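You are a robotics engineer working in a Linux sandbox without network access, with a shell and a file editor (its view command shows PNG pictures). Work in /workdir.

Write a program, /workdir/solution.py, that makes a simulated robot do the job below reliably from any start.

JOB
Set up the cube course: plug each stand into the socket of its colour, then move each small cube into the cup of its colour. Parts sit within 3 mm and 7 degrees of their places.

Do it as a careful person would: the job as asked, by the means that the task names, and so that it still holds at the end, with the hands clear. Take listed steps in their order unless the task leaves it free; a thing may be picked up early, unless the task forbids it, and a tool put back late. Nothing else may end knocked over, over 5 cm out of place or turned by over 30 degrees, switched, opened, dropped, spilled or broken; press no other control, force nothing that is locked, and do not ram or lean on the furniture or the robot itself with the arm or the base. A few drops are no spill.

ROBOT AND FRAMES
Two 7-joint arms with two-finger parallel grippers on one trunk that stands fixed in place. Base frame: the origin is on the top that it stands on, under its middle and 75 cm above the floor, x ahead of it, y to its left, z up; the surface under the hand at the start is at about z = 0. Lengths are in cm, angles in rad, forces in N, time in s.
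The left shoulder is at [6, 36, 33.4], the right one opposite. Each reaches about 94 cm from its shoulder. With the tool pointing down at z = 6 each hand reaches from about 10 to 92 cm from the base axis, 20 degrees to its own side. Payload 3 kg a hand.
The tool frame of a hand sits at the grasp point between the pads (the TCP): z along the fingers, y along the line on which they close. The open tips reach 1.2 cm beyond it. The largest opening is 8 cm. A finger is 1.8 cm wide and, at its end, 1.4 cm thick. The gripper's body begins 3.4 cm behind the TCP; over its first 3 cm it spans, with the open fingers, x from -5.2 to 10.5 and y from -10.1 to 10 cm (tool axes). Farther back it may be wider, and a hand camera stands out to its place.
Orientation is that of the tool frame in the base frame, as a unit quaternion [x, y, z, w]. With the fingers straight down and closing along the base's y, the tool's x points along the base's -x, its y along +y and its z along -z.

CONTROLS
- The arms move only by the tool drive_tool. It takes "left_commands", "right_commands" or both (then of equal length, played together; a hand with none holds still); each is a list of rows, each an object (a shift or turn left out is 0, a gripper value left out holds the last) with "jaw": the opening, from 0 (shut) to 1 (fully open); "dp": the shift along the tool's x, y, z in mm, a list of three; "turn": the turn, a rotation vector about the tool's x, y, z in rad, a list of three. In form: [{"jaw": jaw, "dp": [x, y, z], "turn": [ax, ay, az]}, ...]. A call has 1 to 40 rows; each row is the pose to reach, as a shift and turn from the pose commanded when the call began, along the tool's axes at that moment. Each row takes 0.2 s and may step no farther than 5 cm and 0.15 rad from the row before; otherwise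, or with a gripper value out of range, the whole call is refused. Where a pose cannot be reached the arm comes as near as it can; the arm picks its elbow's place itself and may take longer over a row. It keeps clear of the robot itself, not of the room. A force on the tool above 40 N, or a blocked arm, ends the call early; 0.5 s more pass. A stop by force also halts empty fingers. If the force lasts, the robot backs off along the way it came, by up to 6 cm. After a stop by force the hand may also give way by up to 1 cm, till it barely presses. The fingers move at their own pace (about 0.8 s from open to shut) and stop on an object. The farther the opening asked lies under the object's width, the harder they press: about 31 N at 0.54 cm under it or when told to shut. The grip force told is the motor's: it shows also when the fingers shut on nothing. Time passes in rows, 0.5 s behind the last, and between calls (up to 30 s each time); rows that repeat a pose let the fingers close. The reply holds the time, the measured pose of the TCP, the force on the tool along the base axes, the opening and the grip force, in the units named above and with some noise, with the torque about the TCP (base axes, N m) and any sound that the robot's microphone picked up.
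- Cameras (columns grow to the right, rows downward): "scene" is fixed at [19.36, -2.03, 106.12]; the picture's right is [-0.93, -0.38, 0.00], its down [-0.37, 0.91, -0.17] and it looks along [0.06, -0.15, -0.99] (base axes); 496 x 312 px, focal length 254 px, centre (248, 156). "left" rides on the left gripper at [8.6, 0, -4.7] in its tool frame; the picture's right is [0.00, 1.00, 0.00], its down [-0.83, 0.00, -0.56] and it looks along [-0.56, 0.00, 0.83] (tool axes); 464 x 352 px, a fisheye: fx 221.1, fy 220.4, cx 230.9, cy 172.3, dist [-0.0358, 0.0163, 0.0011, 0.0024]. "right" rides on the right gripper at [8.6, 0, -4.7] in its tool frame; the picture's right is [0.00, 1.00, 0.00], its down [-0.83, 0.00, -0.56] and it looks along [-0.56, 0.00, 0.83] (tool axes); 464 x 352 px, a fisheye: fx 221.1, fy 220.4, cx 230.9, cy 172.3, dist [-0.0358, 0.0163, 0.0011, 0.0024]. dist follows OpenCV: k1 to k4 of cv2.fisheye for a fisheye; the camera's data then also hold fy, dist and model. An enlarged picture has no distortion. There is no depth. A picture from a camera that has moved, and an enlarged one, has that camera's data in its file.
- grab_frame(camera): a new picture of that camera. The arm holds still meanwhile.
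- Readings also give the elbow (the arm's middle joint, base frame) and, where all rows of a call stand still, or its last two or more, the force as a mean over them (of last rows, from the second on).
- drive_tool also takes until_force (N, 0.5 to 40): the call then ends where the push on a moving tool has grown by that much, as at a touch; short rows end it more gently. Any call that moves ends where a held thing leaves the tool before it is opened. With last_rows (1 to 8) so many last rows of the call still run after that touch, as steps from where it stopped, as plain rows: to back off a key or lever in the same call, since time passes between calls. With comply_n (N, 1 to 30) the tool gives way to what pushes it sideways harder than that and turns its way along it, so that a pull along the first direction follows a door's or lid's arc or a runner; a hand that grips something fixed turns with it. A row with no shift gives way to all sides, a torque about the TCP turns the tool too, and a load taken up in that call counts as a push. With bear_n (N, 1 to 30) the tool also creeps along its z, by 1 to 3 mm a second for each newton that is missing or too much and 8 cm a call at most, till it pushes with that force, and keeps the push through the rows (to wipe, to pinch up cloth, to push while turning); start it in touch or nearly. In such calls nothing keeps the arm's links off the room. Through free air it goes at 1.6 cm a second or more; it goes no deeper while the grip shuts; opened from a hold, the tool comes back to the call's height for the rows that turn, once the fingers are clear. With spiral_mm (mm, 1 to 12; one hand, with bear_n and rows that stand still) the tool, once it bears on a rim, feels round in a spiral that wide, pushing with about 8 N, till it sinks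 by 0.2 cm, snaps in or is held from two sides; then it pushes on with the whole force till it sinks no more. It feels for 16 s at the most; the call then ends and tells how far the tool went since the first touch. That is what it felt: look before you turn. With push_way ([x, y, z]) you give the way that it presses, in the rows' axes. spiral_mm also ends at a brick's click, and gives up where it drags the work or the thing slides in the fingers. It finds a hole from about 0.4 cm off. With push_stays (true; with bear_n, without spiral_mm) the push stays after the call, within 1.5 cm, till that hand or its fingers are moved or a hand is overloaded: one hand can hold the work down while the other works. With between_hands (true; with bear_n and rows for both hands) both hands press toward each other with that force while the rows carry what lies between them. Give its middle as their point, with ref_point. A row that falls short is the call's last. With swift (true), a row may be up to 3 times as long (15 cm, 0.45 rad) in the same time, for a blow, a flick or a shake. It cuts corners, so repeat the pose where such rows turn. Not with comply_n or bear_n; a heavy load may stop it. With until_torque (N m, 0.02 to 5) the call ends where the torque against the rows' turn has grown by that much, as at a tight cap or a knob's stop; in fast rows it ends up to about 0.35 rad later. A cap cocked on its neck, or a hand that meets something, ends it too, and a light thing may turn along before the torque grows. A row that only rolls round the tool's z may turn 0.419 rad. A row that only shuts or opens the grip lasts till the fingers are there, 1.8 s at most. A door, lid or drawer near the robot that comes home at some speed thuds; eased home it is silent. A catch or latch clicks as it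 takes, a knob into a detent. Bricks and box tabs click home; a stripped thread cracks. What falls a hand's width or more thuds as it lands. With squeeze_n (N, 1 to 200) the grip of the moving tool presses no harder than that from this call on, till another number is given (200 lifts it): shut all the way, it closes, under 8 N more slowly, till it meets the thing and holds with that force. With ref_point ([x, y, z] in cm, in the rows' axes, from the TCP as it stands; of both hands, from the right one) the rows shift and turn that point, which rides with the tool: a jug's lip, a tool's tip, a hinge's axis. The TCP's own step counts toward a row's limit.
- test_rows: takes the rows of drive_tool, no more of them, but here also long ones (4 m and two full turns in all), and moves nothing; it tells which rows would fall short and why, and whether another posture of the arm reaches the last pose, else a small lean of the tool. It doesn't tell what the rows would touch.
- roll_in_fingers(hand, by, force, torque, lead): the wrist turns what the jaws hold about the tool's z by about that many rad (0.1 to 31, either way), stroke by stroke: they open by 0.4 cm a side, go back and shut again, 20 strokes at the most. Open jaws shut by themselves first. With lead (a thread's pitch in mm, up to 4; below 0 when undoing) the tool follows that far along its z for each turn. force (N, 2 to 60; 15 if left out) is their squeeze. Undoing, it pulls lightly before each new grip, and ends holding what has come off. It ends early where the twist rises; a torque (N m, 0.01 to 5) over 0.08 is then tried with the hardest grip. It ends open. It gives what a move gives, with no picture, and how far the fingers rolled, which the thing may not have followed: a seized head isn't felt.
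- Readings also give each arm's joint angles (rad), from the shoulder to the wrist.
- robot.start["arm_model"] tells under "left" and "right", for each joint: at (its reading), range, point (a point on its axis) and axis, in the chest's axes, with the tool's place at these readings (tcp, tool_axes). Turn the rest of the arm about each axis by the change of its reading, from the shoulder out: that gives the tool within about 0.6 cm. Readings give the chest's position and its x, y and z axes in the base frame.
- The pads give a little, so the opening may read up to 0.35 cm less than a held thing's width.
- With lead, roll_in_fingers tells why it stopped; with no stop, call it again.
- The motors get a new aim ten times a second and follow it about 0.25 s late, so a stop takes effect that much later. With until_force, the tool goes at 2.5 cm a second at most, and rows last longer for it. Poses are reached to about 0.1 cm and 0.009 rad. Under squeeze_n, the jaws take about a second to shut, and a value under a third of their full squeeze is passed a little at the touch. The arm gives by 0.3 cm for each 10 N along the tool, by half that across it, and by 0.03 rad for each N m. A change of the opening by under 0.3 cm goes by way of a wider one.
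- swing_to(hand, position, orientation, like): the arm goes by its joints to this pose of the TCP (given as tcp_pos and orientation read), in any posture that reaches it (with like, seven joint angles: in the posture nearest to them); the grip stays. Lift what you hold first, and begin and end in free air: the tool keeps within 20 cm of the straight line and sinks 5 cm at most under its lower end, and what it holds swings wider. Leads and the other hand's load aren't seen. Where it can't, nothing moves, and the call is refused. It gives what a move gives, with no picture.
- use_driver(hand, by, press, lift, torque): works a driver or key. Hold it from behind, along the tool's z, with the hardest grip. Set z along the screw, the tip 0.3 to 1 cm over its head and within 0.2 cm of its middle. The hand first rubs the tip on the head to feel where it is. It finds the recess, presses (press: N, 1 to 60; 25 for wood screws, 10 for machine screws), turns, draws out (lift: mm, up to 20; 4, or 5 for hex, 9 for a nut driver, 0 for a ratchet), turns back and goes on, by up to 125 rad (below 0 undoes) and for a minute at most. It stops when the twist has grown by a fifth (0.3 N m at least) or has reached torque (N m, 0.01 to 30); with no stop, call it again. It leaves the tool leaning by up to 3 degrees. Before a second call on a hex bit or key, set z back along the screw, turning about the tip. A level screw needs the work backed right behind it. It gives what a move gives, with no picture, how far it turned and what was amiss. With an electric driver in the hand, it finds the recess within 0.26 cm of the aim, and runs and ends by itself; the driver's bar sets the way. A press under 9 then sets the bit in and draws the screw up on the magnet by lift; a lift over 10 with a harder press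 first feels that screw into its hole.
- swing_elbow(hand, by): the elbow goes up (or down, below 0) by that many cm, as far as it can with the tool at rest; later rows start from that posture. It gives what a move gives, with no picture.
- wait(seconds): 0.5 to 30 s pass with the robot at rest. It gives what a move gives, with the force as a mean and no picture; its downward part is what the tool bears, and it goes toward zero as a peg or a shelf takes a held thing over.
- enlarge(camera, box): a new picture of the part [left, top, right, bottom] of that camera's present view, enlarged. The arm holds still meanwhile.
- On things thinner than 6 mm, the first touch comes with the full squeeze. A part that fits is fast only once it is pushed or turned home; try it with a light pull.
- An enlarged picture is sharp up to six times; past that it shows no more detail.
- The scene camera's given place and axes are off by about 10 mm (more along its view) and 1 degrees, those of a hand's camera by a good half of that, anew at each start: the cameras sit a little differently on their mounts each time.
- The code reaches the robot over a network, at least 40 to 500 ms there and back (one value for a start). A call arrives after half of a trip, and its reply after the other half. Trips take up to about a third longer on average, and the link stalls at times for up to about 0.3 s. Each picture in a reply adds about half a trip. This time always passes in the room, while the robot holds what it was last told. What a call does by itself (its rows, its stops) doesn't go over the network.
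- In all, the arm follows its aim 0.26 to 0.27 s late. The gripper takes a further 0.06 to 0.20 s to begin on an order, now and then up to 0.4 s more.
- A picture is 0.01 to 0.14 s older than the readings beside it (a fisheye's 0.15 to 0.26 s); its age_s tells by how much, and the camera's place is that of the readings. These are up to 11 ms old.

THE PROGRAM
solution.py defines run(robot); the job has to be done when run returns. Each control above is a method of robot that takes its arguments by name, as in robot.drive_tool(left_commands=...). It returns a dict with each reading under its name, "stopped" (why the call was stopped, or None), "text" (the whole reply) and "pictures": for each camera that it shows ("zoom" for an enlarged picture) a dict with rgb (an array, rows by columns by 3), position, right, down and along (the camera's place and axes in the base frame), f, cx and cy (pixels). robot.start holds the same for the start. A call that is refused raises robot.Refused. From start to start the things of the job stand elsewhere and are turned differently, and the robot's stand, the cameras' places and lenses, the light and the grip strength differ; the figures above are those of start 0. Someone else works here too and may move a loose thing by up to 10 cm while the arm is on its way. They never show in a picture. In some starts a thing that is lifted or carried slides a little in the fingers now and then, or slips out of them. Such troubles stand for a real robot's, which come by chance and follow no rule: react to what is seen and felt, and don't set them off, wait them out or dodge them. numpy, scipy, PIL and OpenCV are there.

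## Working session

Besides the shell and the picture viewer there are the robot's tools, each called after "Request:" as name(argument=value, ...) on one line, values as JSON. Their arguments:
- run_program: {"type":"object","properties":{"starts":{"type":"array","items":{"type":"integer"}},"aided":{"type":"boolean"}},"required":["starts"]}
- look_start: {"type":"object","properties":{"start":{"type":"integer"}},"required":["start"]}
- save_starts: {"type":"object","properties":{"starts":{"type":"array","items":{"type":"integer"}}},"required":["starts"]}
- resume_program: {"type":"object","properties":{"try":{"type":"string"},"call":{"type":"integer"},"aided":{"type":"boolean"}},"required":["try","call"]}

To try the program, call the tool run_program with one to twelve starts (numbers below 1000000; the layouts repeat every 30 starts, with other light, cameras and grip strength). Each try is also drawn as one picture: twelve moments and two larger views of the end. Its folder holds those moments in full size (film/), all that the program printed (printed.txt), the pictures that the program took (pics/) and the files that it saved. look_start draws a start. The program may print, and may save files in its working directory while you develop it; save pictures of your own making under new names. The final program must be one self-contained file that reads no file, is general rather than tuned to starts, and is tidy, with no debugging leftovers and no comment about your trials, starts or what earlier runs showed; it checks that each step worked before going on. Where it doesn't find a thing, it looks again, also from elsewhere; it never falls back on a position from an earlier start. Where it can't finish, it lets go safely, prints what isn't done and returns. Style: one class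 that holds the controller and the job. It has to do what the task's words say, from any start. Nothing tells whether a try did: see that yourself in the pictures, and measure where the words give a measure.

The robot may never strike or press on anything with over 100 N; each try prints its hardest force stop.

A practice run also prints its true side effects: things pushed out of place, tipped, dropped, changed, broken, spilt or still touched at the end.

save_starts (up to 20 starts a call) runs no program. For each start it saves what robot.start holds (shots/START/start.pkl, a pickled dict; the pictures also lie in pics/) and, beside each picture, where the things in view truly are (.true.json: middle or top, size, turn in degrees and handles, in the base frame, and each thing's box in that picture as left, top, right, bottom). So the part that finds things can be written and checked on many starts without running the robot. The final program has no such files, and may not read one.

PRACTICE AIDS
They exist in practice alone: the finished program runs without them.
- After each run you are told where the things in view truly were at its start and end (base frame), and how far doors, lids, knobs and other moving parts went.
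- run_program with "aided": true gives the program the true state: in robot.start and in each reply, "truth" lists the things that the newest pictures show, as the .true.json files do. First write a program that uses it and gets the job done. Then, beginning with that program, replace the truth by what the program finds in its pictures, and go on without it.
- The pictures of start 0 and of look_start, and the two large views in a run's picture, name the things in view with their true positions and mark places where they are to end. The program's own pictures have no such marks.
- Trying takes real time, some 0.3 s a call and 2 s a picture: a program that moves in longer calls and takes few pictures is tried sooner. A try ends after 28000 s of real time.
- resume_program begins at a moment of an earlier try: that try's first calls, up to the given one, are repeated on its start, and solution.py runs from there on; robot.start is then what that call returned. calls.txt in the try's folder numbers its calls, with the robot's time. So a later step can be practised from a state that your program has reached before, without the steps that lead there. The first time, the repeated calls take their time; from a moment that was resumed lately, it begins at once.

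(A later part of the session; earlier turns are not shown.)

Request:
run_program(starts=[150,153,154,155,157,160,162,164,165,166,167,169])

```text
start 150: the program ran to its end; ended at 413 s after 224 calls; force stops 0; side effects: none; picture: runs/024_start150/film.png
truly, at the start (base frame, cm): small cube middle [42.9, -37.3, 2.0], turned -158.0 degrees; cube stand middle [37.4, -10.7, 3.0], turned 1.0 degrees; small cube middle [46.8, -18.5, 2.0], turned 68.0 degrees; cube stand middle [37.5, -17.1, 4.8], turned -89.0 degrees; small blue cube middle [29.9, 8.7, 2.2], turned 92.0 degrees; cube stand middle [37.6, -23.5, 3.6], turned -179.0 degrees; small cube middle [50.7, -48.8, 2.0], turned 84.0 degrees; cube stand middle [37.7, -29.9, 4.2], turned 1.0 degrees; small cube middle [48.2, -9.9, 2.0], turned 15.0 degrees; link wire middle [70.2, -9.9, 1.7]; four-way jumper socket middle [55.7, 4.5, 0.3], turned -10.0 degrees; white jumper wire middle [47.1, 2.9, 0.3]; black jumper wire middle [47.3, 3.0, 0.3]; spare ribbon cable middle [46.5, 3.8, 0.3]; jumper pin middle [42.3, -3.9, 0.1], turned -86.0 degrees; marker pen middle [58.0, -26.0, 0.9], turned -65.0 degrees
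truly, at the end (base frame, cm): small cube middle [19.7, -25.0, 3.4], turned -180.0 degrees; cube stand middle [19.6, -9.8, 3.6], turned 90.0 degrees; small cube middle [19.6, -9.8, 7.0], turned 90.0 degrees; cube stand middle [24.1, -17.4, 5.4], turned -90.0 degrees; small blue cube middle [24.0, -17.3, 10.6], turned 90.0 degrees; cube stand middle [28.4, -9.8, 4.2], turned -90.0 degrees; small cube middle [28.4, -9.8, 8.2], turned 180.0 degrees; cube stand middle [28.6, -25.0, 4.8], turned -90.0 degrees; small cube middle [28.6, -25.0, 9.4], turned 0.0 degrees; jumper pin middle [42.3, -3.9, 0.1], turned -86.0 degrees; jumper pin middle [41.6, -2.4, 0.1], turned -101.0 degrees; four-way jumper plug middle [39.5, -2.0, 0.1], turned -121.0 degrees; white jumper wire middle [47.1, 2.9, 0.3]; black jumper wire middle [47.3, 3.0, 0.3]; spare ribbon cable middle [46.5, 3.8, 0.3]; stand holder middle [37.6, -20.3, 0.7], turned -89.0 degrees
truly, parts that move: parts scale tare button slides from 0 (shut) to 2 (open) mm: -0 at the start, -0 to -0 on the way, -0 at the end; coarse current knob turns from 0 (shut) to 270 (open) degrees: 27 at the start, 27 to 27 on the way, 27 at the end; fine current knob turns from 0 (shut) to 270 (open) degrees: 185 at the start, 185 to 185 on the way, 185 at the end; fine voltage knob turns from 0 (shut) to 270 (open) degrees: 94.5 at the start, 94.5 to 94.5 on the way, 94.5 at the end; test key slides from 0 (shut) to 2 (open) mm: -0 at the start, -0 to -0 on the way, -0 at the end

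start 153: the program ran to its end; ended at 418 s after 254 calls; force stops 0; side effects: none; picture: runs/024_start153/film.png
truly, at the start (base frame, cm): small cube middle [51.4, -50.5, 2.0], turned 89.0 degrees; cube stand middle [42.6, -13.3, 3.0], turned -1.0 degrees; small cube middle [50.3, -41.7, 2.0], turned 177.0 degrees; cube stand middle [42.5, -19.7, 4.8], turned -91.0 degrees; small blue cube middle [33.8, 9.5, 2.3], turned -47.0 degrees; cube stand middle [42.3, -26.1, 3.6], turned 179.0 degrees; small cube middle [51.6, -28.6, 2.0], turned -107.0 degrees; cube stand middle [42.2, -32.5, 4.2], turned -1.0 degrees; small cube middle [59.6, -45.3, 2.0], turned 5.0 degrees; cube tray middle [32.0, -45.0, 1.0], turned -86.0 degrees; parts scale middle [32.5, -66.5, 0.9], turned -90.0 degrees; four-way jumper socket middle [60.7, -0.5, 0.3], turned -10.0 degrees; white jumper wire middle [52.1, -2.1, 0.3]; black jumper wire middle [52.3, -2.0, 0.3]; spare ribbon cable middle [51.5, -1.2, 0.3]; parts scale tare button middle [23.9, -72.0, 1.9], slid to -0.0 (shut 0.0, open 0.2)
truly, at the end (base frame, cm): small cube middle [24.7, -30.0, 3.4], turned 89.0 degrees; cube stand middle [24.6, -14.9, 3.6], turned 90.0 degrees; small cube middle [24.6, -14.9, 7.0], turned -90.0 degrees; cube stand middle [29.0, -22.5, 5.4], turned -90.0 degrees; small blue cube middle [29.0, -22.5, 10.6], turned -89.0 degrees; cube stand middle [33.4, -14.8, 4.2], turned -90.0 degrees; small cube middle [33.4, -14.9, 8.2], turned -90.0 degrees; cube stand middle [33.4, -30.1, 4.8], turned -90.0 degrees; small cube middle [33.5, -30.0, 9.4], turned 0.0 degrees; four-way jumper plug middle [44.5, -7.0, 0.1], turned -121.0 degrees; jumper pin middle [46.6,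 -7.4, 0.1], turned -101.0 degrees; jumper pin middle [47.3, -8.9, 0.1], turned -86.0 degrees; spare ribbon cable middle [51.5, -1.2, 0.3]; white jumper wire middle [52.1, -2.1, 0.3]; black jumper wire middle [52.3, -2.0, 0.3]; stand holder middle [42.4, -22.9, 0.7], turned -91.0 degrees
truly, parts that move: parts scale tare button slides from 0 (shut) to 2 (open) mm: -0 at the start, -0 to -0 on the way, -0 at the end; coarse current knob turns from 0 (shut) to 270 (open) degrees: 27 at the start, 27 to 27 on the way, 27 at the end; coarse voltage knob turns from 0 (shut) to 270 (open) degrees: 40.5 at the start, 40.5 to 40.5 on the way, 40.5 at the end; fine current knob turns from 0 (shut) to 270 (open) degrees: 185 at the start, 185 to 185 on the way, 185 at the end; test key slides from 0 (shut) to 2 (open) mm: -0 at the start, -0 to -0 on the way, -0 at the end

start 154: the program ran to its end; ended at 405 s after 258 calls; force stops 0; side effects: none; picture: runs/024_start154/film.png
truly, at the start (base frame, cm): small cube middle [49.0, -51.8, 2.0], turned -43.0 degrees; cube stand middle [38.5, -9.9, 3.0], turned 0.0 degrees; small cube middle [48.2, -12.0, 2.0], turned -152.0 degrees; cube stand middle [38.5, -16.3, 4.8], turned -90.0 degrees; small blue cube middle [35.0, 4.6, 2.2], turned -96.0 degrees; cube stand middle [38.5, -22.7, 3.6], turned -180.0 degrees; small cube middle [41.3, -48.1, 2.0], turned -25.0 degrees; cube stand middle [38.5, -29.1, 4.2], turned 0.0 degrees; small cube middle [45.5, -37.0, 2.0], turned 135.0 degrees; four-way jumper socket middle [55.7, 4.5, 0.3], turned -10.0 degrees; white jumper wire middle [47.1, 2.9, 0.3]; black jumper wire middle [47.3, 3.0, 0.3]; link wire middle [70.2, -9.9, 1.7]; spare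 ribbon cable middle [46.5, 3.8, 0.3]; jumper pin middle [42.3, -3.9, 0.1], turned -86.0 degrees; four-way jumper plug middle [39.5, -2.0, 0.1], turned -121.0 degrees
truly, at the end (base frame, cm): small cube middle [19.7, -25.0, 3.4], turned 0.0 degrees; cube stand middle [19.6, -9.8, 3.6], turned 90.0 degrees; small cube middle [19.7, -9.8, 7.0], turned 180.0 degrees; cube stand middle [24.1, -17.4, 5.4], turned -90.0 degrees; small blue cube middle [24.1, -17.4, 10.6], turned -90.0 degrees; cube stand middle [28.4, -9.8, 4.2], turned -90.0 degrees; small cube middle [28.5, -9.7, 8.2], turned 0.0 degrees; cube stand middle [28.5, -25.0, 4.8], turned -91.0 degrees; small cube middle [28.5, -24.9, 9.4], turned 89.0 degrees; jumper pin middle [42.3, -3.9, 0.1], turned -86.0 degrees; jumper pin middle [41.6, -2.4, 0.1], turned -101.0 degrees; four-way jumper plug middle [39.5, -2.0, 0.1], turned -121.0 degrees; white jumper wire middle [47.1, 2.9, 0.3]; black jumper wire middle [47.3, 3.0, 0.3]; spare ribbon cable middle [46.5, 3.8, 0.3]; stand holder middle [38.5, -19.5, 0.7], turned -90.0 degrees
truly, parts that move: parts scale tare button slides from 0 (shut) to 2 (open) mm: -0 at the start, -0 to -0 on the way, -0 at the end; coarse current knob turns from 0 (shut) to 270 (open) degrees: 27 at the start, 27 to 27 on the way, 27 at the end; fine current knob turns from 0 (shut) to 270 (open) degrees: 185 at the start, 185 to 185 on the way, 185 at the end; fine voltage knob turns from 0 (shut) to 270 (open) degrees: 94.5 at the start, 94.5 to 94.5 on the way, 94.5 at the end; test key slides from 0 (shut) to 2 (open) mm: -0 at the start, -0 to -0 on the way, -0 at the end; tester contact slides from 0 (shut) to 3 (open) mm: -0 at the start, -0 to -0 on the way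, -0 at the end

start 155: the program ran to its end; ended at 397 s after 261 calls; force stops 0; side effects: none; picture: runs/024_start155/film.png
truly, at the start (base frame, cm): small cube middle [52.6, -19.9, 2.0], turned 100.0 degrees; cube stand middle [43.8, -5.6, 2.4], turned -80.0 degrees; small cube middle [44.0, -44.6, 2.0], turned -48.0 degrees; cube stand middle [43.5, -16.3, 4.8], turned -90.0 degrees; small blue cube middle [33.4, 3.3, 2.2], turned 66.0 degrees; cube stand middle [43.5, -22.7, 3.6], turned -180.0 degrees; small cube middle [59.4, -39.7, 2.0], turned -112.0 degrees; cube stand middle [43.5, -29.1, 4.2], turned 0.0 degrees; small cube middle [61.7, -12.5, 2.0], turned 61.0 degrees; four-way jumper socket middle [60.7, 4.5, 0.3], turned -10.0 degrees; black jumper wire middle [52.3, 3.0, 0.3]; white jumper wire middle [52.1, 2.9, 0.3]; spare ribbon cable middle [51.5, 3.8, 0.3]; link wire middle [75.2, -9.9, 1.7]; jumper pin middle [47.3, -3.9, 0.1], turned -86.0 degrees; far silicone mat middle [57.8, 17.4, 0.2], turned -91.0 degrees
truly, at the end (base frame, cm): small cube middle [24.6, -25.2, 3.4], turned 0.0 degrees; cube stand middle [24.6, -9.9, 3.6], turned -90.0 degrees; small cube middle [24.5, -9.9, 7.0], turned 0.0 degrees; cube stand middle [29.0, -17.5, 5.4], turned -90.0 degrees; small blue cube middle [29.0, -17.5, 10.6], turned 90.0 degrees; cube stand middle [33.4, -9.9, 4.2], turned -90.0 degrees; small cube middle [33.3, -9.9, 8.2], turned -90.0 degrees; cube stand middle [33.5, -25.1, 4.8], turned -90.0 degrees; small cube middle [33.4, -25.1, 9.4], turned 90.0 degrees; four-way jumper plug middle [44.5, -2.0, 0.1], turned -121.0 degrees; jumper pin middle [46.6, -2.4, 0.1], turned -101.0 degrees; jumper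 pin middle [47.3, -3.9, 0.1], turned -86.0 degrees; white jumper wire middle [52.1, 2.9, 0.3]; spare ribbon cable middle [51.5, 3.8, 0.3]; black jumper wire middle [52.3, 3.0, 0.3]; stand holder middle [43.5, -19.5, 0.7], turned -90.0 degrees
truly, parts that move: parts scale tare button slides from 0 (shut) to 2 (open) mm: -0 at the start, -0 to -0 on the way, -0 at the end; coarse current knob turns from 0 (shut) to 270 (open) degrees: 27 at the start, 27 to 27 on the way, 27 at the end; fine current knob turns from 0 (shut) to 270 (open) degrees: 185 at the start, 185 to 185 on the way, 185 at the end; fine voltage knob turns from 0 (shut) to 270 (open) degrees: 94.5 at the start, 94.5 to 94.5 on the way, 94.5 at the end; test key slides from 0 (shut) to 2 (open) mm: -0 at the start, -0 to -0 on the way, -0 at the end
Setback: the red stand is not between the fingers.

start 157: the program ran to its end; ended at 431 s after 247 calls; force stops 0; side effects: none; picture: runs/024_start157/film.png
truly, at the start (base frame, cm): small cube middle [52.9, -50.2, 2.0], turned -27.0 degrees; cube stand middle [38.5, -9.9, 3.0], turned 0.0 degrees; small cube middle [51.6, -39.2, 2.0], turned -83.0 degrees; cube stand middle [38.5, -16.3, 4.8], turned -90.0 degrees; small blue cube middle [35.1, 3.5, 2.2], turned 87.0 degrees; cube stand middle [38.5, -22.7, 3.6], turned -180.0 degrees; small cube middle [49.2, -31.4, 2.0], turned 10.0 degrees; cube stand middle [38.5, -29.1, 4.2], turned 0.0 degrees; small cube middle [42.5, -37.3, 2.0], turned -154.0 degrees; white jumper wire middle [47.1, 2.9, 0.3]; black jumper wire middle [47.3, 3.0, 0.3]; spare ribbon cable middle [46.5, 3.8, 0.3]; four-way jumper socket middle [55.7, 4.5, 0.3], turned -10.0 degrees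; four-way jumper plug middle [39.5, -2.0, 0.1], turned -121.0 degrees; far silicone mat middle [52.8, 17.4, 0.2], turned -91.0 degrees; stand holder middle [38.5, -19.5, 0.7], turned -90.0 degrees
truly, at the end (base frame, cm): small cube middle [19.7, -25.1, 3.4], turned 0.0 degrees; cube stand middle [19.6, -9.9, 3.6], turned 90.0 degrees; small cube middle [19.5, -9.9, 7.0], turned 0.0 degrees; cube stand middle [24.0, -17.5, 5.4], turned -90.0 degrees; small blue cube middle [24.1, -17.6, 10.6], turned 90.0 degrees; cube stand middle [28.4, -9.9, 4.2], turned -90.0 degrees; small cube middle [28.4, -9.9, 8.2], turned 90.0 degrees; cube stand middle [28.4, -25.2, 4.8], turned -90.0 degrees; small cube middle [28.4, -25.2, 9.4], turned 180.0 degrees; jumper pin middle [42.3, -3.9, 0.1], turned -86.0 degrees; jumper pin middle [41.6, -2.4, 0.1], turned -101.0 degrees; four-way jumper plug middle [39.5, -2.0, 0.1], turned -121.0 degrees; white jumper wire middle [47.1, 2.9, 0.3]; black jumper wire middle [47.3, 3.0, 0.3]; spare ribbon cable middle [46.5, 3.8, 0.3]; stand holder middle [38.5, -19.5, 0.7], turned -90.0 degrees
truly, parts that move: parts scale tare button slides from 0 (shut) to 2 (open) mm: -0 at the start, -0 to -0 on the way, -0 at the end; coarse current knob turns from 0 (shut) to 270 (open) degrees: 27 at the start, 27 to 27 on the way, 27 at the end; coarse voltage knob turns from 0 (shut) to 270 (open) degrees: 40.5 at the start, 40.5 to 40.5 on the way, 40.5 at the end; fine current knob turns from 0 (shut) to 270 (open) degrees: 185 at the start, 185 to 185 on the way, 185 at the end; fine voltage knob turns from 0 (shut) to 270 (open) degrees: 94.5 at the start, 94.5 to 94.5 on the way, 94.5 at the end; test key slides from 0 (shut) to 2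 (open) mm: -0 at the start, -0 to -0 on the way, -0 at the end; tester contact slides from 0 (shut) to 3 (open) mm: -0 at the start, -0 to -0 on the way, -0 at the end

start 160: the program ran to its end; ended at 391 s after 225 calls; force stops 0; side effects: none; picture: runs/024_start160/film.png
truly, at the start (base frame, cm): small cube middle [52.6, -25.6, 2.0], turned -47.0 degrees; cube stand middle [41.0, -9.1, 2.4], turned -116.0 degrees; small cube middle [59.2, -53.3, 2.0], turned 98.0 degrees; cube stand middle [43.5, -21.3, 4.8], turned -90.0 degrees; small blue cube middle [42.5, 19.4, 2.3], turned 58.0 degrees; cube stand middle [43.5, -27.7, 3.6], turned -180.0 degrees; small cube middle [47.5, -42.7, 2.0], turned 133.0 degrees; cube stand middle [43.5, -34.1, 4.2], turned 0.0 degrees; small cube middle [50.8, -50.1, 2.0], turned -83.0 degrees; four-way jumper socket middle [60.7, -0.5, 0.3], turned -10.0 degrees; link wire middle [75.2, -14.9, 1.7]; black jumper wire middle [52.3, -2.0, 0.3]; white jumper wire middle [52.1, -2.1, 0.3]; spare ribbon cable middle [51.5, -1.2, 0.3]; mini breadboard middle [83.1, -0.5, 0.7], turned -99.0 degrees; jumper pin middle [47.3, -8.9, 0.1], turned -86.0 degrees
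truly, at the end (base frame, cm): small cube middle [24.6, -30.1, 3.4], turned -90.0 degrees; cube stand middle [24.6, -14.9, 3.6], turned -90.0 degrees; small cube middle [24.5, -14.8, 7.0], turned 180.0 degrees; cube stand middle [29.0, -22.5, 5.4], turned -90.0 degrees; small blue cube middle [29.0, -22.5, 10.6], turned 0.0 degrees; cube stand middle [33.4, -14.8, 4.2], turned -90.0 degrees; small cube middle [33.3, -14.8, 8.2], turned -180.0 degrees; cube stand middle [33.4, -30.1, 4.8], turned -90.0 degrees; small cube middle [33.4, -30.0, 9.4], turned -91.0 degrees; four-way jumper plug middle [44.5, -7.0, 0.1], turned -121.0 degrees; jumper pin middle [46.6, -7.4, 0.1], turned -101.0 degrees; jumper pin middle [47.3, -8.9, 0.1], turned -86.0 degrees; spare ribbon cable middle [51.5, -1.2, 0.3]; white jumper wire middle [52.1, -2.1, 0.3]; black jumper wire middle [52.3, -2.0, 0.3]; mini screwdriver middle [36.0, 13.1, 0.6], turned -106.0 degrees
truly, parts that move: parts scale tare button slides from 0 (shut) to 2 (open) mm: -0 at the start, -0 to -0 on the way, -0 at the end; fine current knob turns from 0 (shut) to 270 (open) degrees: 185 at the start, 185 to 185 on the way, 185 at the end; test key slides from 0 (shut) to 2 (open) mm: -0 at the start, -0 to -0 on the way, -0 at the end

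start 162: the program ran to its end; ended at 457 s after 240 calls; force stops 0; side effects: none; picture: runs/024_start162/film.png
truly, at the start (base frame, cm): small cube middle [43.7, -53.6, 2.0], turned -149.0 degrees; cube stand middle [45.3, -14.4, 3.0], turned -2.0 degrees; small cube middle [56.1, -44.0, 2.0], turned 95.0 degrees; cube stand middle [45.1, -20.8, 4.8], turned -92.0 degrees; small blue cube middle [38.3, -0.1, 2.2], turned -20.0 degrees; cube stand middle [44.9, -27.2, 3.6], turned 178.0 degrees; small cube middle [54.4, -50.5, 2.0], turned -89.0 degrees; cube stand middle [44.7, -33.6, 4.2], turned -2.0 degrees; small cube middle [54.8, -16.8, 2.0], turned 37.0 degrees; parts scale middle [32.5, -66.5, 0.9], turned -90.0 degrees; cube tray middle [32.0, -45.0, 1.0], turned -86.0 degrees; white jumper wire middle [52.1, -2.1, 0.3]; black jumper wire middle [52.3, -2.0, 0.3]; four-way jumper socket middle [60.7, -0.5, 0.3], turned -10.0 degrees; spare ribbon cable middle [51.5, -1.2, 0.3]; four-way jumper plug middle [44.5, -7.0, 0.1], turned -121.0 degrees
truly, at the end (base frame, cm): small cube middle [24.6, -30.2, 3.4], turned 180.0 degrees; cube stand middle [24.7, -14.9, 3.6], turned 90.0 degrees; small cube middle [24.7, -14.9, 7.0], turned 90.0 degrees; cube stand middle [29.1, -22.5, 5.4], turned -90.0 degrees; small blue cube middle [29.0, -22.5, 10.6], turned 0.0 degrees; cube stand middle [33.4, -14.9, 4.2], turned -90.0 degrees; small cube middle [33.4, -14.9, 8.2], turned 0.0 degrees; cube stand middle [33.4, -30.2, 4.8], turned -90.0 degrees; small cube middle [33.4, -30.1, 9.4], turned 0.0 degrees; four-way jumper plug middle [44.5, -7.0, 0.1], turned -121.0 degrees; jumper pin middle [46.6, -7.4, 0.1], turned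 -101.0 degrees; jumper pin middle [47.3, -8.9, 0.1], turned -86.0 degrees; spare ribbon cable middle [51.5, -1.2, 0.3]; white jumper wire middle [52.1, -2.1, 0.3]; black jumper wire middle [52.3, -2.0, 0.3]; mini screwdriver middle [36.0, 13.1, 0.6], turned -106.0 degrees
truly, parts that move: parts scale tare button slides from 0 (shut) to 2 (open) mm: -0 at the start, -0 to -0 on the way, -0 at the end; coarse current knob turns from 0 (shut) to 270 (open) degrees: 27 at the start, 27 to 27 on the way, 27 at the end; coarse voltage knob turns from 0 (shut) to 270 (open) degrees: 40.5 at the start, 40.5 to 40.5 on the way, 40.5 at the end; fine current knob turns from 0 (shut) to 270 (open) degrees: 185 at the start, 185 to 185 on the way, 185 at the end; fine voltage knob turns from 0 (shut) to 270 (open) degrees: 94.5 at the start, 94.5 to 94.5 on the way, 94.5 at the end; test key slides from 0 (shut) to 2 (open) mm: -0 at the start, -0 to -0 on the way, -0 at the end

start 164: the program ran to its end; ended at 478 s after 286 calls; force stops 0; side effects: none; picture: runs/024_start164/film.png
truly, at the start (base frame, cm): small cube middle [56.9, -48.3, 2.0], turned -79.0 degrees; cube stand middle [36.1, -6.5, 2.4], turned 3.0 degrees; small cube middle [46.2, -4.7, 2.0], turned 162.0 degrees; cube stand middle [37.9, -16.5, 4.8], turned -90.0 degrees; small blue cube middle [36.2, 4.2, 2.3], turned -64.0 degrees; cube stand middle [37.8, -22.9, 3.6], turned 180.0 degrees; small cube middle [41.2, -45.2, 2.0], turned -38.0 degrees; cube stand middle [37.8, -29.3, 4.2], turned 0.0 degrees; small cube middle [49.4, -42.3, 2.0], turned -62.0 degrees; link wire middle [70.2, -9.9, 1.7]; jumper socket middle [55.6, 2.7, 0.4], turned -34.0 degrees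; pliers middle [49.7, -62.7, 0.8], turned -30.0 degrees; jumper socket middle [56.2, 3.5, 0.3], turned -20.0 degrees; double breadboard middle [73.2, -18.4, 1.5], turned -75.0 degrees; four-way jumper socket middle [55.7, 4.5, 0.3], turned -10.0 degrees; parts scale middle [27.5, -61.5, 0.9], turned -90.0 degrees
truly, at the end (base frame, cm): small cube middle [19.5, -25.0, 3.4], turned 0.0 degrees; cube stand middle [19.6, -9.9, 3.6], turned 90.0 degrees; small cube middle [19.7, -9.8, 7.0], turned 180.0 degrees; cube stand middle [24.0, -17.5, 5.4], turned -89.0 degrees; small blue cube middle [24.1, -17.4, 10.6], turned -90.0 degrees; cube stand middle [28.4, -9.9, 4.2], turned -90.0 degrees; small cube middle [28.4, -10.0, 8.2], turned 0.0 degrees; cube stand middle [28.4, -25.1, 4.8], turned -90.0 degrees; small cube middle [28.4, -25.1, 9.4], turned -90.0 degrees; jumper pin middle [42.3, -3.9, 0.1], turned -86.0 degrees; jumper pin middle [41.6, -2.4, 0.1], turned -101.0 degrees; four-way jumper plug middle [39.5, -2.0, 0.1], turned -121.0 degrees; white jumper wire middle [47.1, 2.9, 0.3]; black jumper wire middle [47.3, 3.0, 0.3]; spare ribbon cable middle [46.5, 3.8, 0.3]; jumper socket middle [55.6, 2.7, 0.4], turned -34.0 degrees
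truly, parts that move: parts scale tare button slides from 0 (shut) to 2 (open) mm: -0 at the start, -0 to -0 on the way, -0 at the end; test key slides from 0 (shut) to 2 (open) mm: -0 at the start, -0 to -0 on the way, -0 at the end
Setback: the yellow stand is not between the fingers.

start 165: the program ran to its end; ended at 416 s after 266 calls; force stops 0; side effects: none; picture: runs/024_start165/film.png
truly, at the start (base frame, cm): small cube middle [45.7, -48.6, 2.0], turned 20.0 degrees; cube stand middle [33.5, -2.2, 2.4], turned -7.0 degrees; small cube middle [54.3, -50.9, 2.0], turned -167.0 degrees; cube stand middle [42.7, -14.3, 4.8], turned -89.0 degrees; small blue cube middle [30.1, 15.8, 2.2], turned 94.0 degrees; cube stand middle [42.8, -20.7, 3.6], turned -179.0 degrees; small cube middle [43.3, -38.2, 2.0], turned -132.0 degrees; cube stand middle [42.8, -27.1, 4.2], turned 1.0 degrees; small cube middle [52.1, -36.3, 2.0], turned 79.0 degrees; four-way jumper plug middle [44.5, -2.0, 0.1], turned -121.0 degrees; white jumper wire middle [52.1, 2.9, 0.3]; black jumper wire middle [52.3, 3.0, 0.3]; spare ribbon cable middle [51.5, 3.8, 0.3]; parts scale middle [32.5, -61.5, 0.9], turned -90.0 degrees; stand holder middle [42.7, -17.5, 0.7], turned -89.0 degrees; parts scale tare button middle [23.9, -67.0, 1.9], slid to -0.0 (shut 0.0, open 0.2)
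truly, at the end (base frame, cm): small cube middle [24.7, -25.1, 3.4], turned 0.0 degrees; cube stand middle [24.6, -9.9, 3.6], turned -90.0 degrees; small cube middle [24.7, -9.9, 7.0], turned -90.0 degrees; cube stand middle [29.0, -17.5, 5.4], turned -90.0 degrees; small blue cube middle [28.9, -17.6, 10.6], turned 90.0 degrees; cube stand middle [33.4, -9.9, 4.2], turned -90.0 degrees; small cube middle [33.4, -10.0, 8.2], turned -90.0 degrees; cube stand middle [33.4, -25.1, 4.8], turned -90.0 degrees; small cube middle [33.4, -25.0, 9.4], turned 0.0 degrees; four-way jumper plug middle [44.5, -2.0, 0.1], turned -121.0 degrees; jumper pin middle [46.6, -2.4, 0.1], turned -101.0 degrees; jumper pin middle [47.3, -3.9, 0.1], turned -86.0 degrees; stand holder middle [42.7, -17.5, 0.7], turned -89.0 degrees; white jumper wire middle [52.1, 2.9, 0.3]; spare ribbon cable middle [51.5, 3.8, 0.3]; black jumper wire middle [52.3, 3.0, 0.3]
truly, parts that move: parts scale tare button slides from 0 (shut) to 2 (open) mm: -0 at the start, -0 to -0 on the way, -0 at the end; coarse current knob turns from 0 (shut) to 270 (open) degrees: 27 at the start, 27 to 27 on the way, 27 at the end; coarse voltage knob turns from 0 (shut) to 270 (open) degrees: 40.5 at the start, 40.5 to 40.5 on the way, 40.5 at the end; fine current knob turns from 0 (shut) to 270 (open) degrees: 185 at the start, 185 to 185 on the way, 185 at the end; fine voltage knob turns from 0 (shut) to 270 (open) degrees: 94.5 at the start, 94.5 to 94.5 on the way, 94.5 at the end; test key slides from 0 (shut) to 2 (open) mm: -0 at the start, -0 to -0 on the way, -0 at the end

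start 166: the program ran to its end; ended at 384 s after 229 calls; force stops 0; side effects: none; picture: runs/024_start166/film.png
truly, at the start (base frame, cm): small cube middle [37.2, -40.3, 2.0], turned 177.0 degrees; cube stand middle [38.9, -10.3, 3.0], turned -3.0 degrees; small cube middle [48.1, -36.4, 2.0], turned 154.0 degrees; cube stand middle [38.6, -16.7, 4.8], turned -93.0 degrees; small blue cube middle [30.2, 3.1, 2.2], turned 67.0 degrees; cube stand middle [38.2, -23.1, 3.6], turned 177.0 degrees; small cube middle [46.1, -9.7, 2.0], turned 114.0 degrees; cube stand middle [37.8, -29.5, 4.2], turned -3.0 degrees; small cube middle [49.1, -51.0, 2.0], turned -44.0 degrees; link wire middle [70.2, -9.9, 1.7]; four-way jumper socket middle [55.7, 4.5, 0.3], turned -10.0 degrees; mini breadboard middle [78.1, 4.5, 0.7], turned -99.0 degrees; black jumper wire middle [47.3, 3.0, 0.3]; double breadboard middle [73.2, -18.4, 1.5], turned -75.0 degrees; white jumper wire middle [47.1, 2.9, 0.3]; spare ribbon cable middle [46.5, 3.8, 0.3]
truly, at the end (base frame, cm): small cube middle [19.5, -25.1, 3.4], turned -180.0 degrees; cube stand middle [19.6, -9.9, 3.6], turned 90.0 degrees; small cube middle [19.6, -9.9, 7.0], turned -180.0 degrees; cube stand middle [24.0, -17.5, 5.4], turned -90.0 degrees; small blue cube middle [24.1, -17.5, 10.6], turned 90.0 degrees; cube stand middle [28.4, -9.9, 4.2], turned -90.0 degrees; small cube middle [28.5, -9.9, 8.2], turned 90.0 degrees; cube stand middle [28.4, -25.1, 4.8], turned -90.0 degrees; small cube middle [28.5, -25.0, 9.4], turned -90.0 degrees; jumper pin middle [42.3, -3.9, 0.1], turned -86.0 degrees; jumper pin middle [41.6, -2.4, 0.1], turned -101.0 degrees; four-way jumper plug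 middle [39.5, -2.0, 0.1], turned -121.0 degrees; white jumper wire middle [47.1, 2.9, 0.3]; black jumper wire middle [47.3, 3.0, 0.3]; spare ribbon cable middle [46.5, 3.8, 0.3]; stand holder middle [38.4, -19.9, 0.7], turned -93.0 degrees
truly, parts that move: parts scale tare button slides from 0 (shut) to 2 (open) mm: -0 at the start, -0 to -0 on the way, -0 at the end; test key slides from 0 (shut) to 2 (open) mm: -0 at the start, -0 to -0 on the way, -0 at the end; tester contact slides from 0 (shut) to 3 (open) mm: -0 at the start, -0 to -0 on the way, -0 at the end

start 167: the program ran to its end; ended at 423 s after 249 calls; force stops 0; side effects: none; picture: runs/024_start167/film.png
truly, at the start (base frame, cm): small cube middle [48.0, -46.0, 2.0], turned 59.0 degrees; cube stand middle [37.4, -8.5, 3.0], turned -3.0 degrees; small cube middle [48.4, -10.2, 2.0], turned 19.0 degrees; cube stand middle [37.0, -14.9, 4.8], turned -93.0 degrees; small blue cube middle [31.2, 1.9, 2.3], turned -112.0 degrees; cube stand middle [36.7, -21.3, 3.6], turned 177.0 degrees; small cube middle [42.6, -38.7, 2.0], turned 108.0 degrees; cube stand middle [36.3, -27.7, 4.2], turned -3.0 degrees; small cube middle [47.4, -22.3, 2.0], turned 123.0 degrees; cube tray middle [27.0, -40.0, 1.0], turned -86.0 degrees; parts scale middle [27.5, -61.5, 0.9], turned -90.0 degrees; four-way jumper socket middle [55.7, 4.5, 0.3], turned -10.0 degrees; link wire middle [70.2, -9.9, 1.7]; white jumper wire middle [47.1, 2.9, 0.3]; black jumper wire middle [47.3, 3.0, 0.3]; pliers middle [49.7, -62.7, 0.8], turned -30.0 degrees
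truly, at the end (base frame, cm): small cube middle [19.6, -25.1, 3.4], turned 90.0 degrees; cube stand middle [19.6, -9.9, 3.6], turned 90.0 degrees; small cube middle [19.6, -9.9, 7.0], turned 0.0 degrees; cube stand middle [24.0, -17.5, 5.4], turned -90.0 degrees; small blue cube middle [24.0, -17.4, 10.6], turned -90.0 degrees; cube stand middle [28.4, -9.9, 4.2], turned -90.0 degrees; small cube middle [28.4, -9.9, 8.2], turned 180.0 degrees; cube stand middle [28.4, -25.1, 4.8], turned -90.0 degrees; small cube middle [28.5, -25.0, 9.4], turned 91.0 degrees; jumper pin middle [42.3, -3.9, 0.1], turned -86.0 degrees; jumper pin middle [41.6, -2.4, 0.1], turned -101.0 degrees; four-way jumper plug middle [39.5, -2.0, 0.1], turned -121.0 degrees; white jumper wire middle [47.1, 2.9, 0.3]; black jumper wire middle [47.3, 3.0, 0.3]; spare ribbon cable middle [46.5, 3.8, 0.3]; stand holder middle [36.9, -18.1, 0.7], turned -93.0 degrees
truly, parts that move: parts scale tare button slides from 0 (shut) to 2 (open) mm: -0 at the start, -0 to -0 on the way, -0 at the end; coarse current knob turns from 0 (shut) to 270 (open) degrees: 27 at the start, 27 to 27 on the way, 27 at the end; coarse voltage knob turns from 0 (shut) to 270 (open) degrees: 40.5 at the start, 40.5 to 40.5 on the way, 40.5 at the end; fine current knob turns from 0 (shut) to 270 (open) degrees: 185 at the start, 185 to 185 on the way, 185 at the end; fine voltage knob turns from 0 (shut) to 270 (open) degrees: 94.5 at the start, 94.5 to 94.5 on the way, 94.5 at the end; test key slides from 0 (shut) to 2 (open) mm: -0 at the start, -0 to -0 on the way, -0 at the end

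start 169: the program ran to its end; ended at 422 s after 261 calls; force stops 0; side effects: none; picture: runs/024_start169/film.png
truly, at the start (base frame, cm): small cube middle [66.3, -47.7, 2.0], turned 26.0 degrees; cube stand middle [39.9, -9.7, 3.0], turned -5.0 degrees; small cube middle [39.0, -43.4, 2.0], turned 82.0 degrees; cube stand middle [39.3, -16.0, 4.8], turned -95.0 degrees; small blue cube middle [16.7, 5.0, 2.2], turned -152.0 degrees; cube stand middle [38.6, -22.4, 3.6], turned 175.0 degrees; small cube middle [50.6, -52.3, 2.0], turned 22.0 degrees; cube stand middle [38.0, -28.8, 4.2], turned -5.0 degrees; small cube middle [49.3, -30.6, 2.0], turned 131.0 degrees; pliers middle [49.7, -62.7, 0.8], turned -30.0 degrees; parts scale middle [27.5, -61.5, 0.9], turned -90.0 degrees; link wire middle [70.2, -9.9, 1.7]; jumper pin middle [42.3, -3.9, 0.1], turned -86.0 degrees; marker pen middle [58.0, -26.0, 0.9], turned -65.0 degrees; four-way jumper socket middle [55.7, 4.5, 0.3], turned -10.0 degrees; cube tray middle [27.0, -40.0, 1.0], turned -86.0 degrees
truly, at the end (base frame, cm): small cube middle [19.5, -25.0, 3.4], turned 90.0 degrees; cube stand middle [19.6, -9.8, 3.6], turned 90.0 degrees; small cube middle [19.6, -9.8, 7.0], turned 180.0 degrees; cube stand middle [24.0, -17.5, 5.4], turned -90.0 degrees; small blue cube middle [24.1, -17.5, 10.6], turned -90.0 degrees; cube stand middle [28.4, -9.9, 4.2], turned -90.0 degrees; small cube middle [28.3, -9.9, 8.2], turned 90.0 degrees; cube stand middle [28.4, -25.1, 4.8], turned -90.0 degrees; small cube middle [28.3, -25.0, 9.4], turned 90.0 degrees; jumper pin middle [42.3, -3.9, 0.1], turned -86.0 degrees; jumper pin middle [41.6, -2.4, 0.1], turned -101.0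 degrees; four-way jumper plug middle [39.5, -2.0, 0.1], turned -121.0 degrees; white jumper wire middle [47.1, 2.9, 0.3]; black jumper wire middle [47.3, 3.0, 0.3]; spare ribbon cable middle [46.5, 3.8, 0.3]; stand holder middle [38.9, -19.2, 0.7], turned -95.0 degrees
truly, parts that move: parts scale tare button slides from 0 (shut) to 2 (open) mm: -0 at the start, -0 to -0 on the way, -0 at the end; fine current knob turns from 0 (shut) to 270 (open) degrees: 185 at the start, 185 to 185 on the way, 185 at the end; test key slides from 0 (shut) to 2 (open) mm: -0 at the start, -0 to -0 on the way, -0 at the end; tester contact slides from 0 (shut) to 3 (open) mm: -0 at the start, -0 to -0 on the way, -0 at the end
```

```bash
cd /workdir && ls runs | tail -20 && for s in 155 164; do echo "== $s"; ls runs/024_start$s; cat runs/024_start$s/printed.txt; done; cmp solution.py main_v4.py && echo same
```

```text
023_start129
023_start131
023_start133
023_start138
023_start140
023_start142
023_start143
023_start147
024_start150
024_start153
024_start154
024_start155
024_start157
024_start160
024_start162
024_start164
024_start165
024_start166
024_start167
024_start169
== 155
calls.txt
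film
film.png
pics
printed.txt
solution.py
Setback: the red stand is not between the fingers.
== 164
calls.txt
film
film.png
pics
printed.txt
solution.py
Setback: the yellow stand is not between the fingers.
same
```

View /workdir/runs/024_start155/film.png

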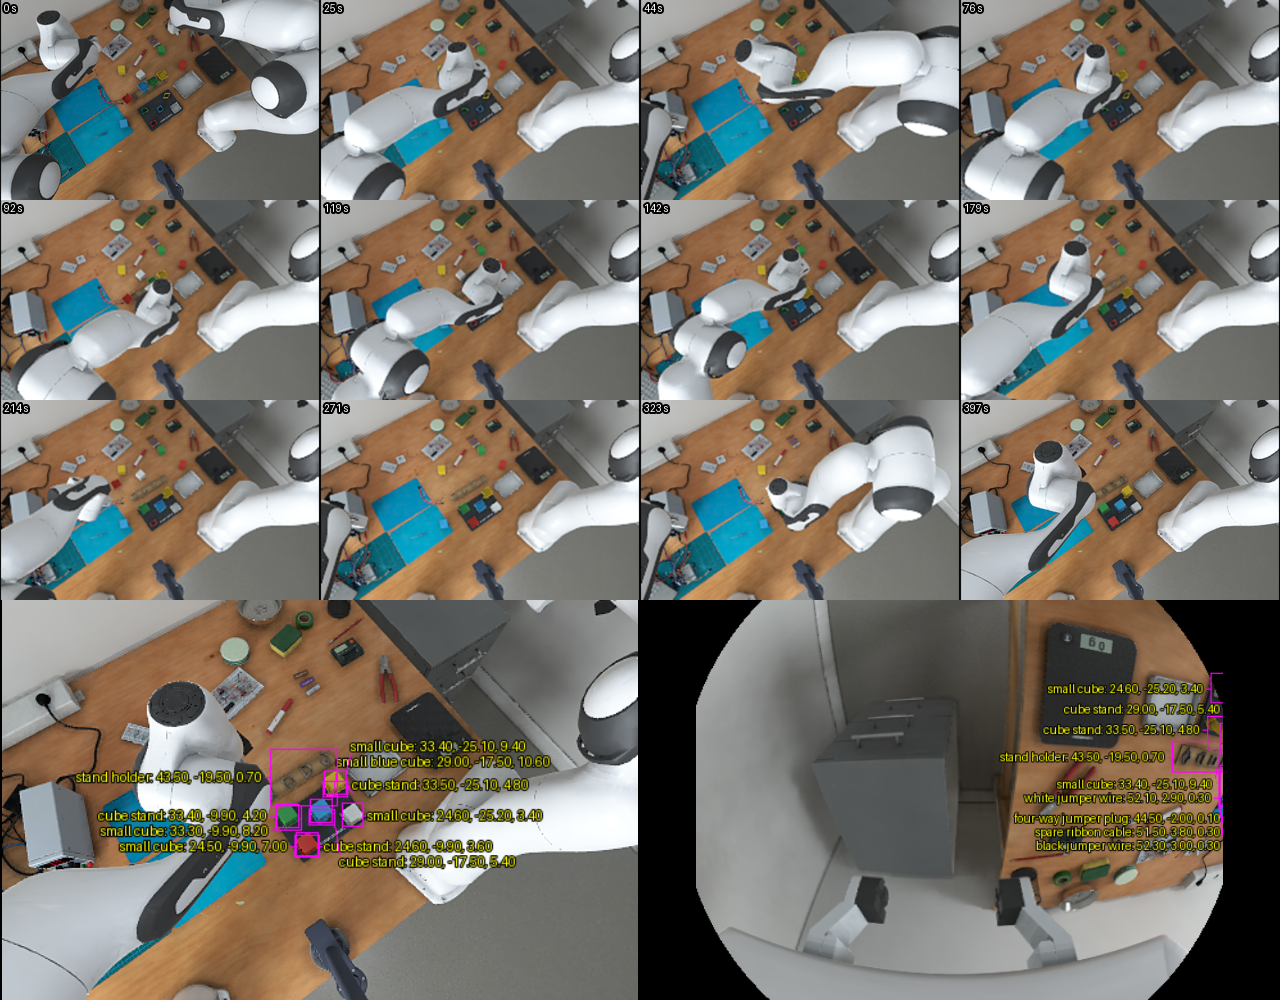

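View /workdir/runs/024_start164/film.png

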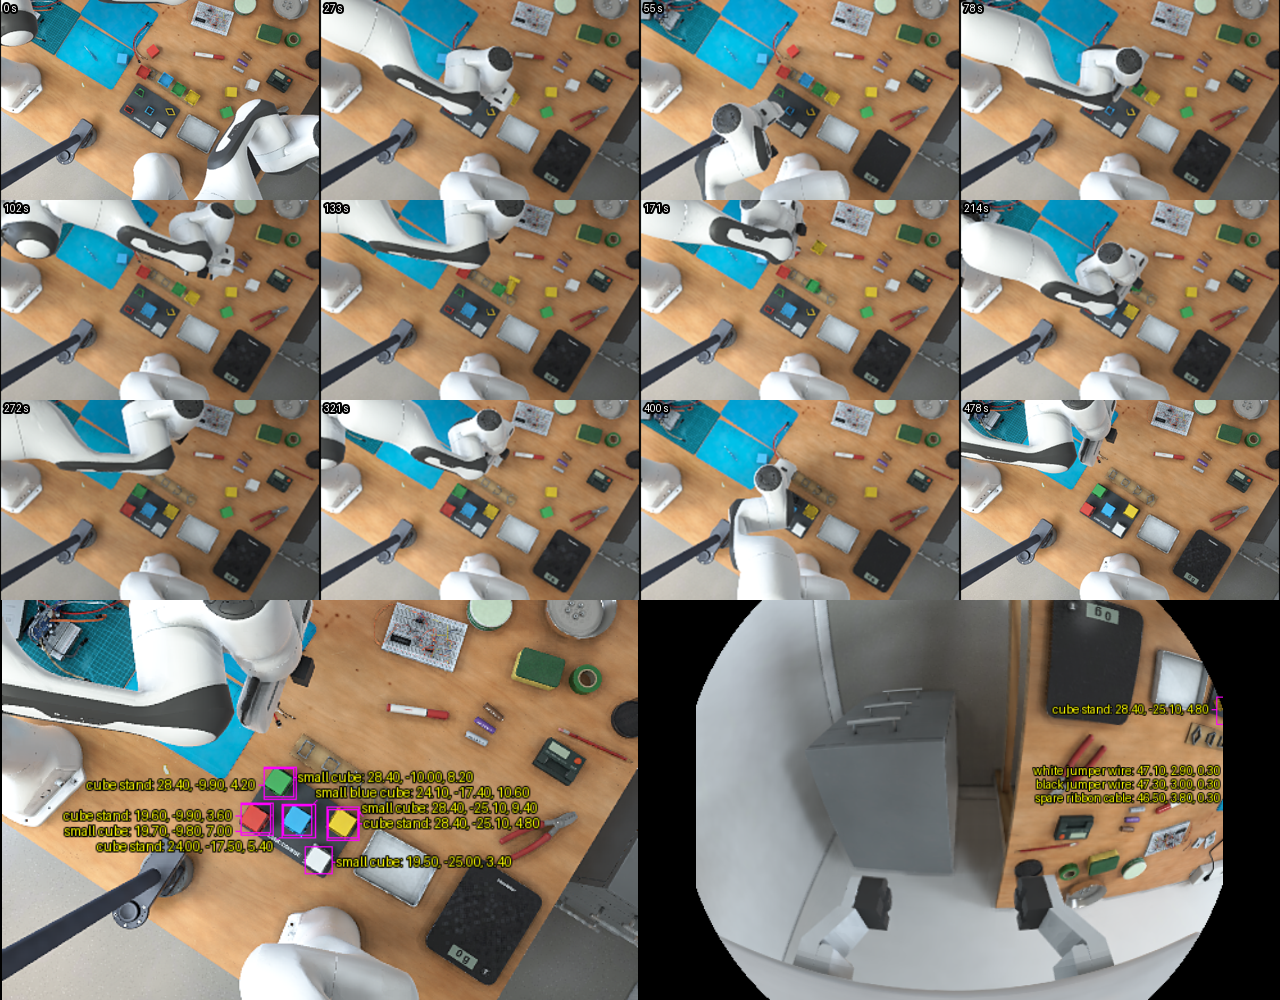

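```bash
cd /workdir && head -c 1500 runs/024_start155/calls.txt; echo; wc -l runs/024_start155/calls.txt runs/024_start164/calls.txt; grep -n -i -E "left the|leaves|slip|thud|drop|stopped|fell" runs/024_start1*/calls.txt | cut -c1-260 | head -40; grep -n "not between the fingers" -B25 -A5 solution.py | head -120
```

```text
1 3.0 s swing_to
2 5.2 s swing_to
3 5.3 s test_rows
4 8.2 s drive_tool
5 8.3 s enlarge
6 9.2 s test_rows
7 11.6 s drive_tool
8 11.7 s enlarge
9 12.0 s test_rows
10 16.0 s drive_tool
11 16.1 s enlarge
12 16.4 s test_rows
13 19.1 s drive_tool
14 19.2 s enlarge
15 19.4 s test_rows
16 25.1 s drive_tool
17 25.2 s enlarge
18 26.2 s test_rows
19 32.2 s drive_tool
20 32.3 s enlarge
21 32.5 s test_rows
22 35.4 s drive_tool
23 35.4 s enlarge
24 37.5 s swing_to
25 40.5 s swing_to
26 40.6 s test_rows
27 44.0 s drive_tool
28 44.1 s enlarge
29 44.3 s test_rows
30 47.1 s drive_tool
31 47.2 s enlarge
32 47.4 s test_rows
33 51.3 s drive_tool
34 51.3 s enlarge
35 52.1 s test_rows
36 55.5 s drive_tool
37 55.6 s enlarge
38 55.8 s test_rows
39 59.0 s drive_tool
40 59.1 s enlarge
41 70.2 s swing_to
42 72.8 s swing_to
43 73.0 s test_rows
44 75.6 s drive_tool
45 75.7 s enlarge
46 78.0 s drive_tool
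47 80.1 s drive_tool
48 81.8 s drive_tool
49 83.2 s drive_tool
50 83.3 s test_rows
51 85.5 s drive_tool
52 85.6 s enlarge
53 87.1 s drive_tool
54 88.4 s drive_tool
55 89.5 s drive_tool
56 90.5 s drive_tool
57 92.2 s drive_tool
58 93.2 s drive_tool
59 94.6 s drive_tool
60 94.7 s enlarge
61 95.2 s test_rows
62 99.6 s drive_tool
63 99.7 s enlarge
64 100.5 s test_rows
65 104.9 s drive_tool
66 105.0 s enlarge
67 106.7 s drive_tool
68 108.7 s drive_tool
69 110.2 s drive_tool
70 111.7 s drive_tool
71 111.8 s test_rows
72 117.1 s drive_tool
73 117.2 s enlarge
74 118.7 s drive_tool
75 120.0 s drive_tool
76 121.0 s 
  261 runs/024_start155/calls.txt
  286 runs/024_start164/calls.txt
  547 total
853-    def commands(self, origin, poses, width=None):
854-        jaw = {} if width is None else {"jaw": min(width / MAX_OPENING, 1.0)}
855-        steps = [np.linalg.inv(origin) @ pose for pose in poses]
856-        return {f"{self.hand}_commands":
857-                [dict(dp=(10 * step[:3, 3]).tolist(), turn=rotvec(step).tolist(), **jaw) for step in steps]}
858-
859-    def drive(self, waypoints, width=None, **options):
860-        """Moves through the waypoints; returns whether the move ran to its end."""
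861-        poses = [self.tool()]
862-        for waypoint in waypoints:
863-            poses += eased(self.hand, poses[-1], waypoint)
864-        poses.append(poses[-1])
865-        for first in range(0, len(poses) - 1, 40):
866-            rows = self.commands(poses[first], poses[first + 1:first + 41], width)
867-            self.readings.update(self.robot.drive_tool(**rows, **options))
868-            self.check_hold()
869-            if self.readings["stopped"]:
870-                return False
871-        return True
872-
873-    def check_hold(self):
874-        if self.held and abs(self.opening() - gripped_width(self.held, self.grip)) > 0.6:
875-            name, self.held = self.held, None
876-            self.things[name] = self.tool() @ self.grip
877-            self.forget(name)
878:            raise RuntimeError(f"{label(name)} is not between the fingers")
879-
880-    def set_jaws(self, width):
881-        self.readings.update(self.robot.drive_tool(**self.commands(np.eye(4), [np.eye(4)], width)))
882-
883-    def rise(self, height):
```

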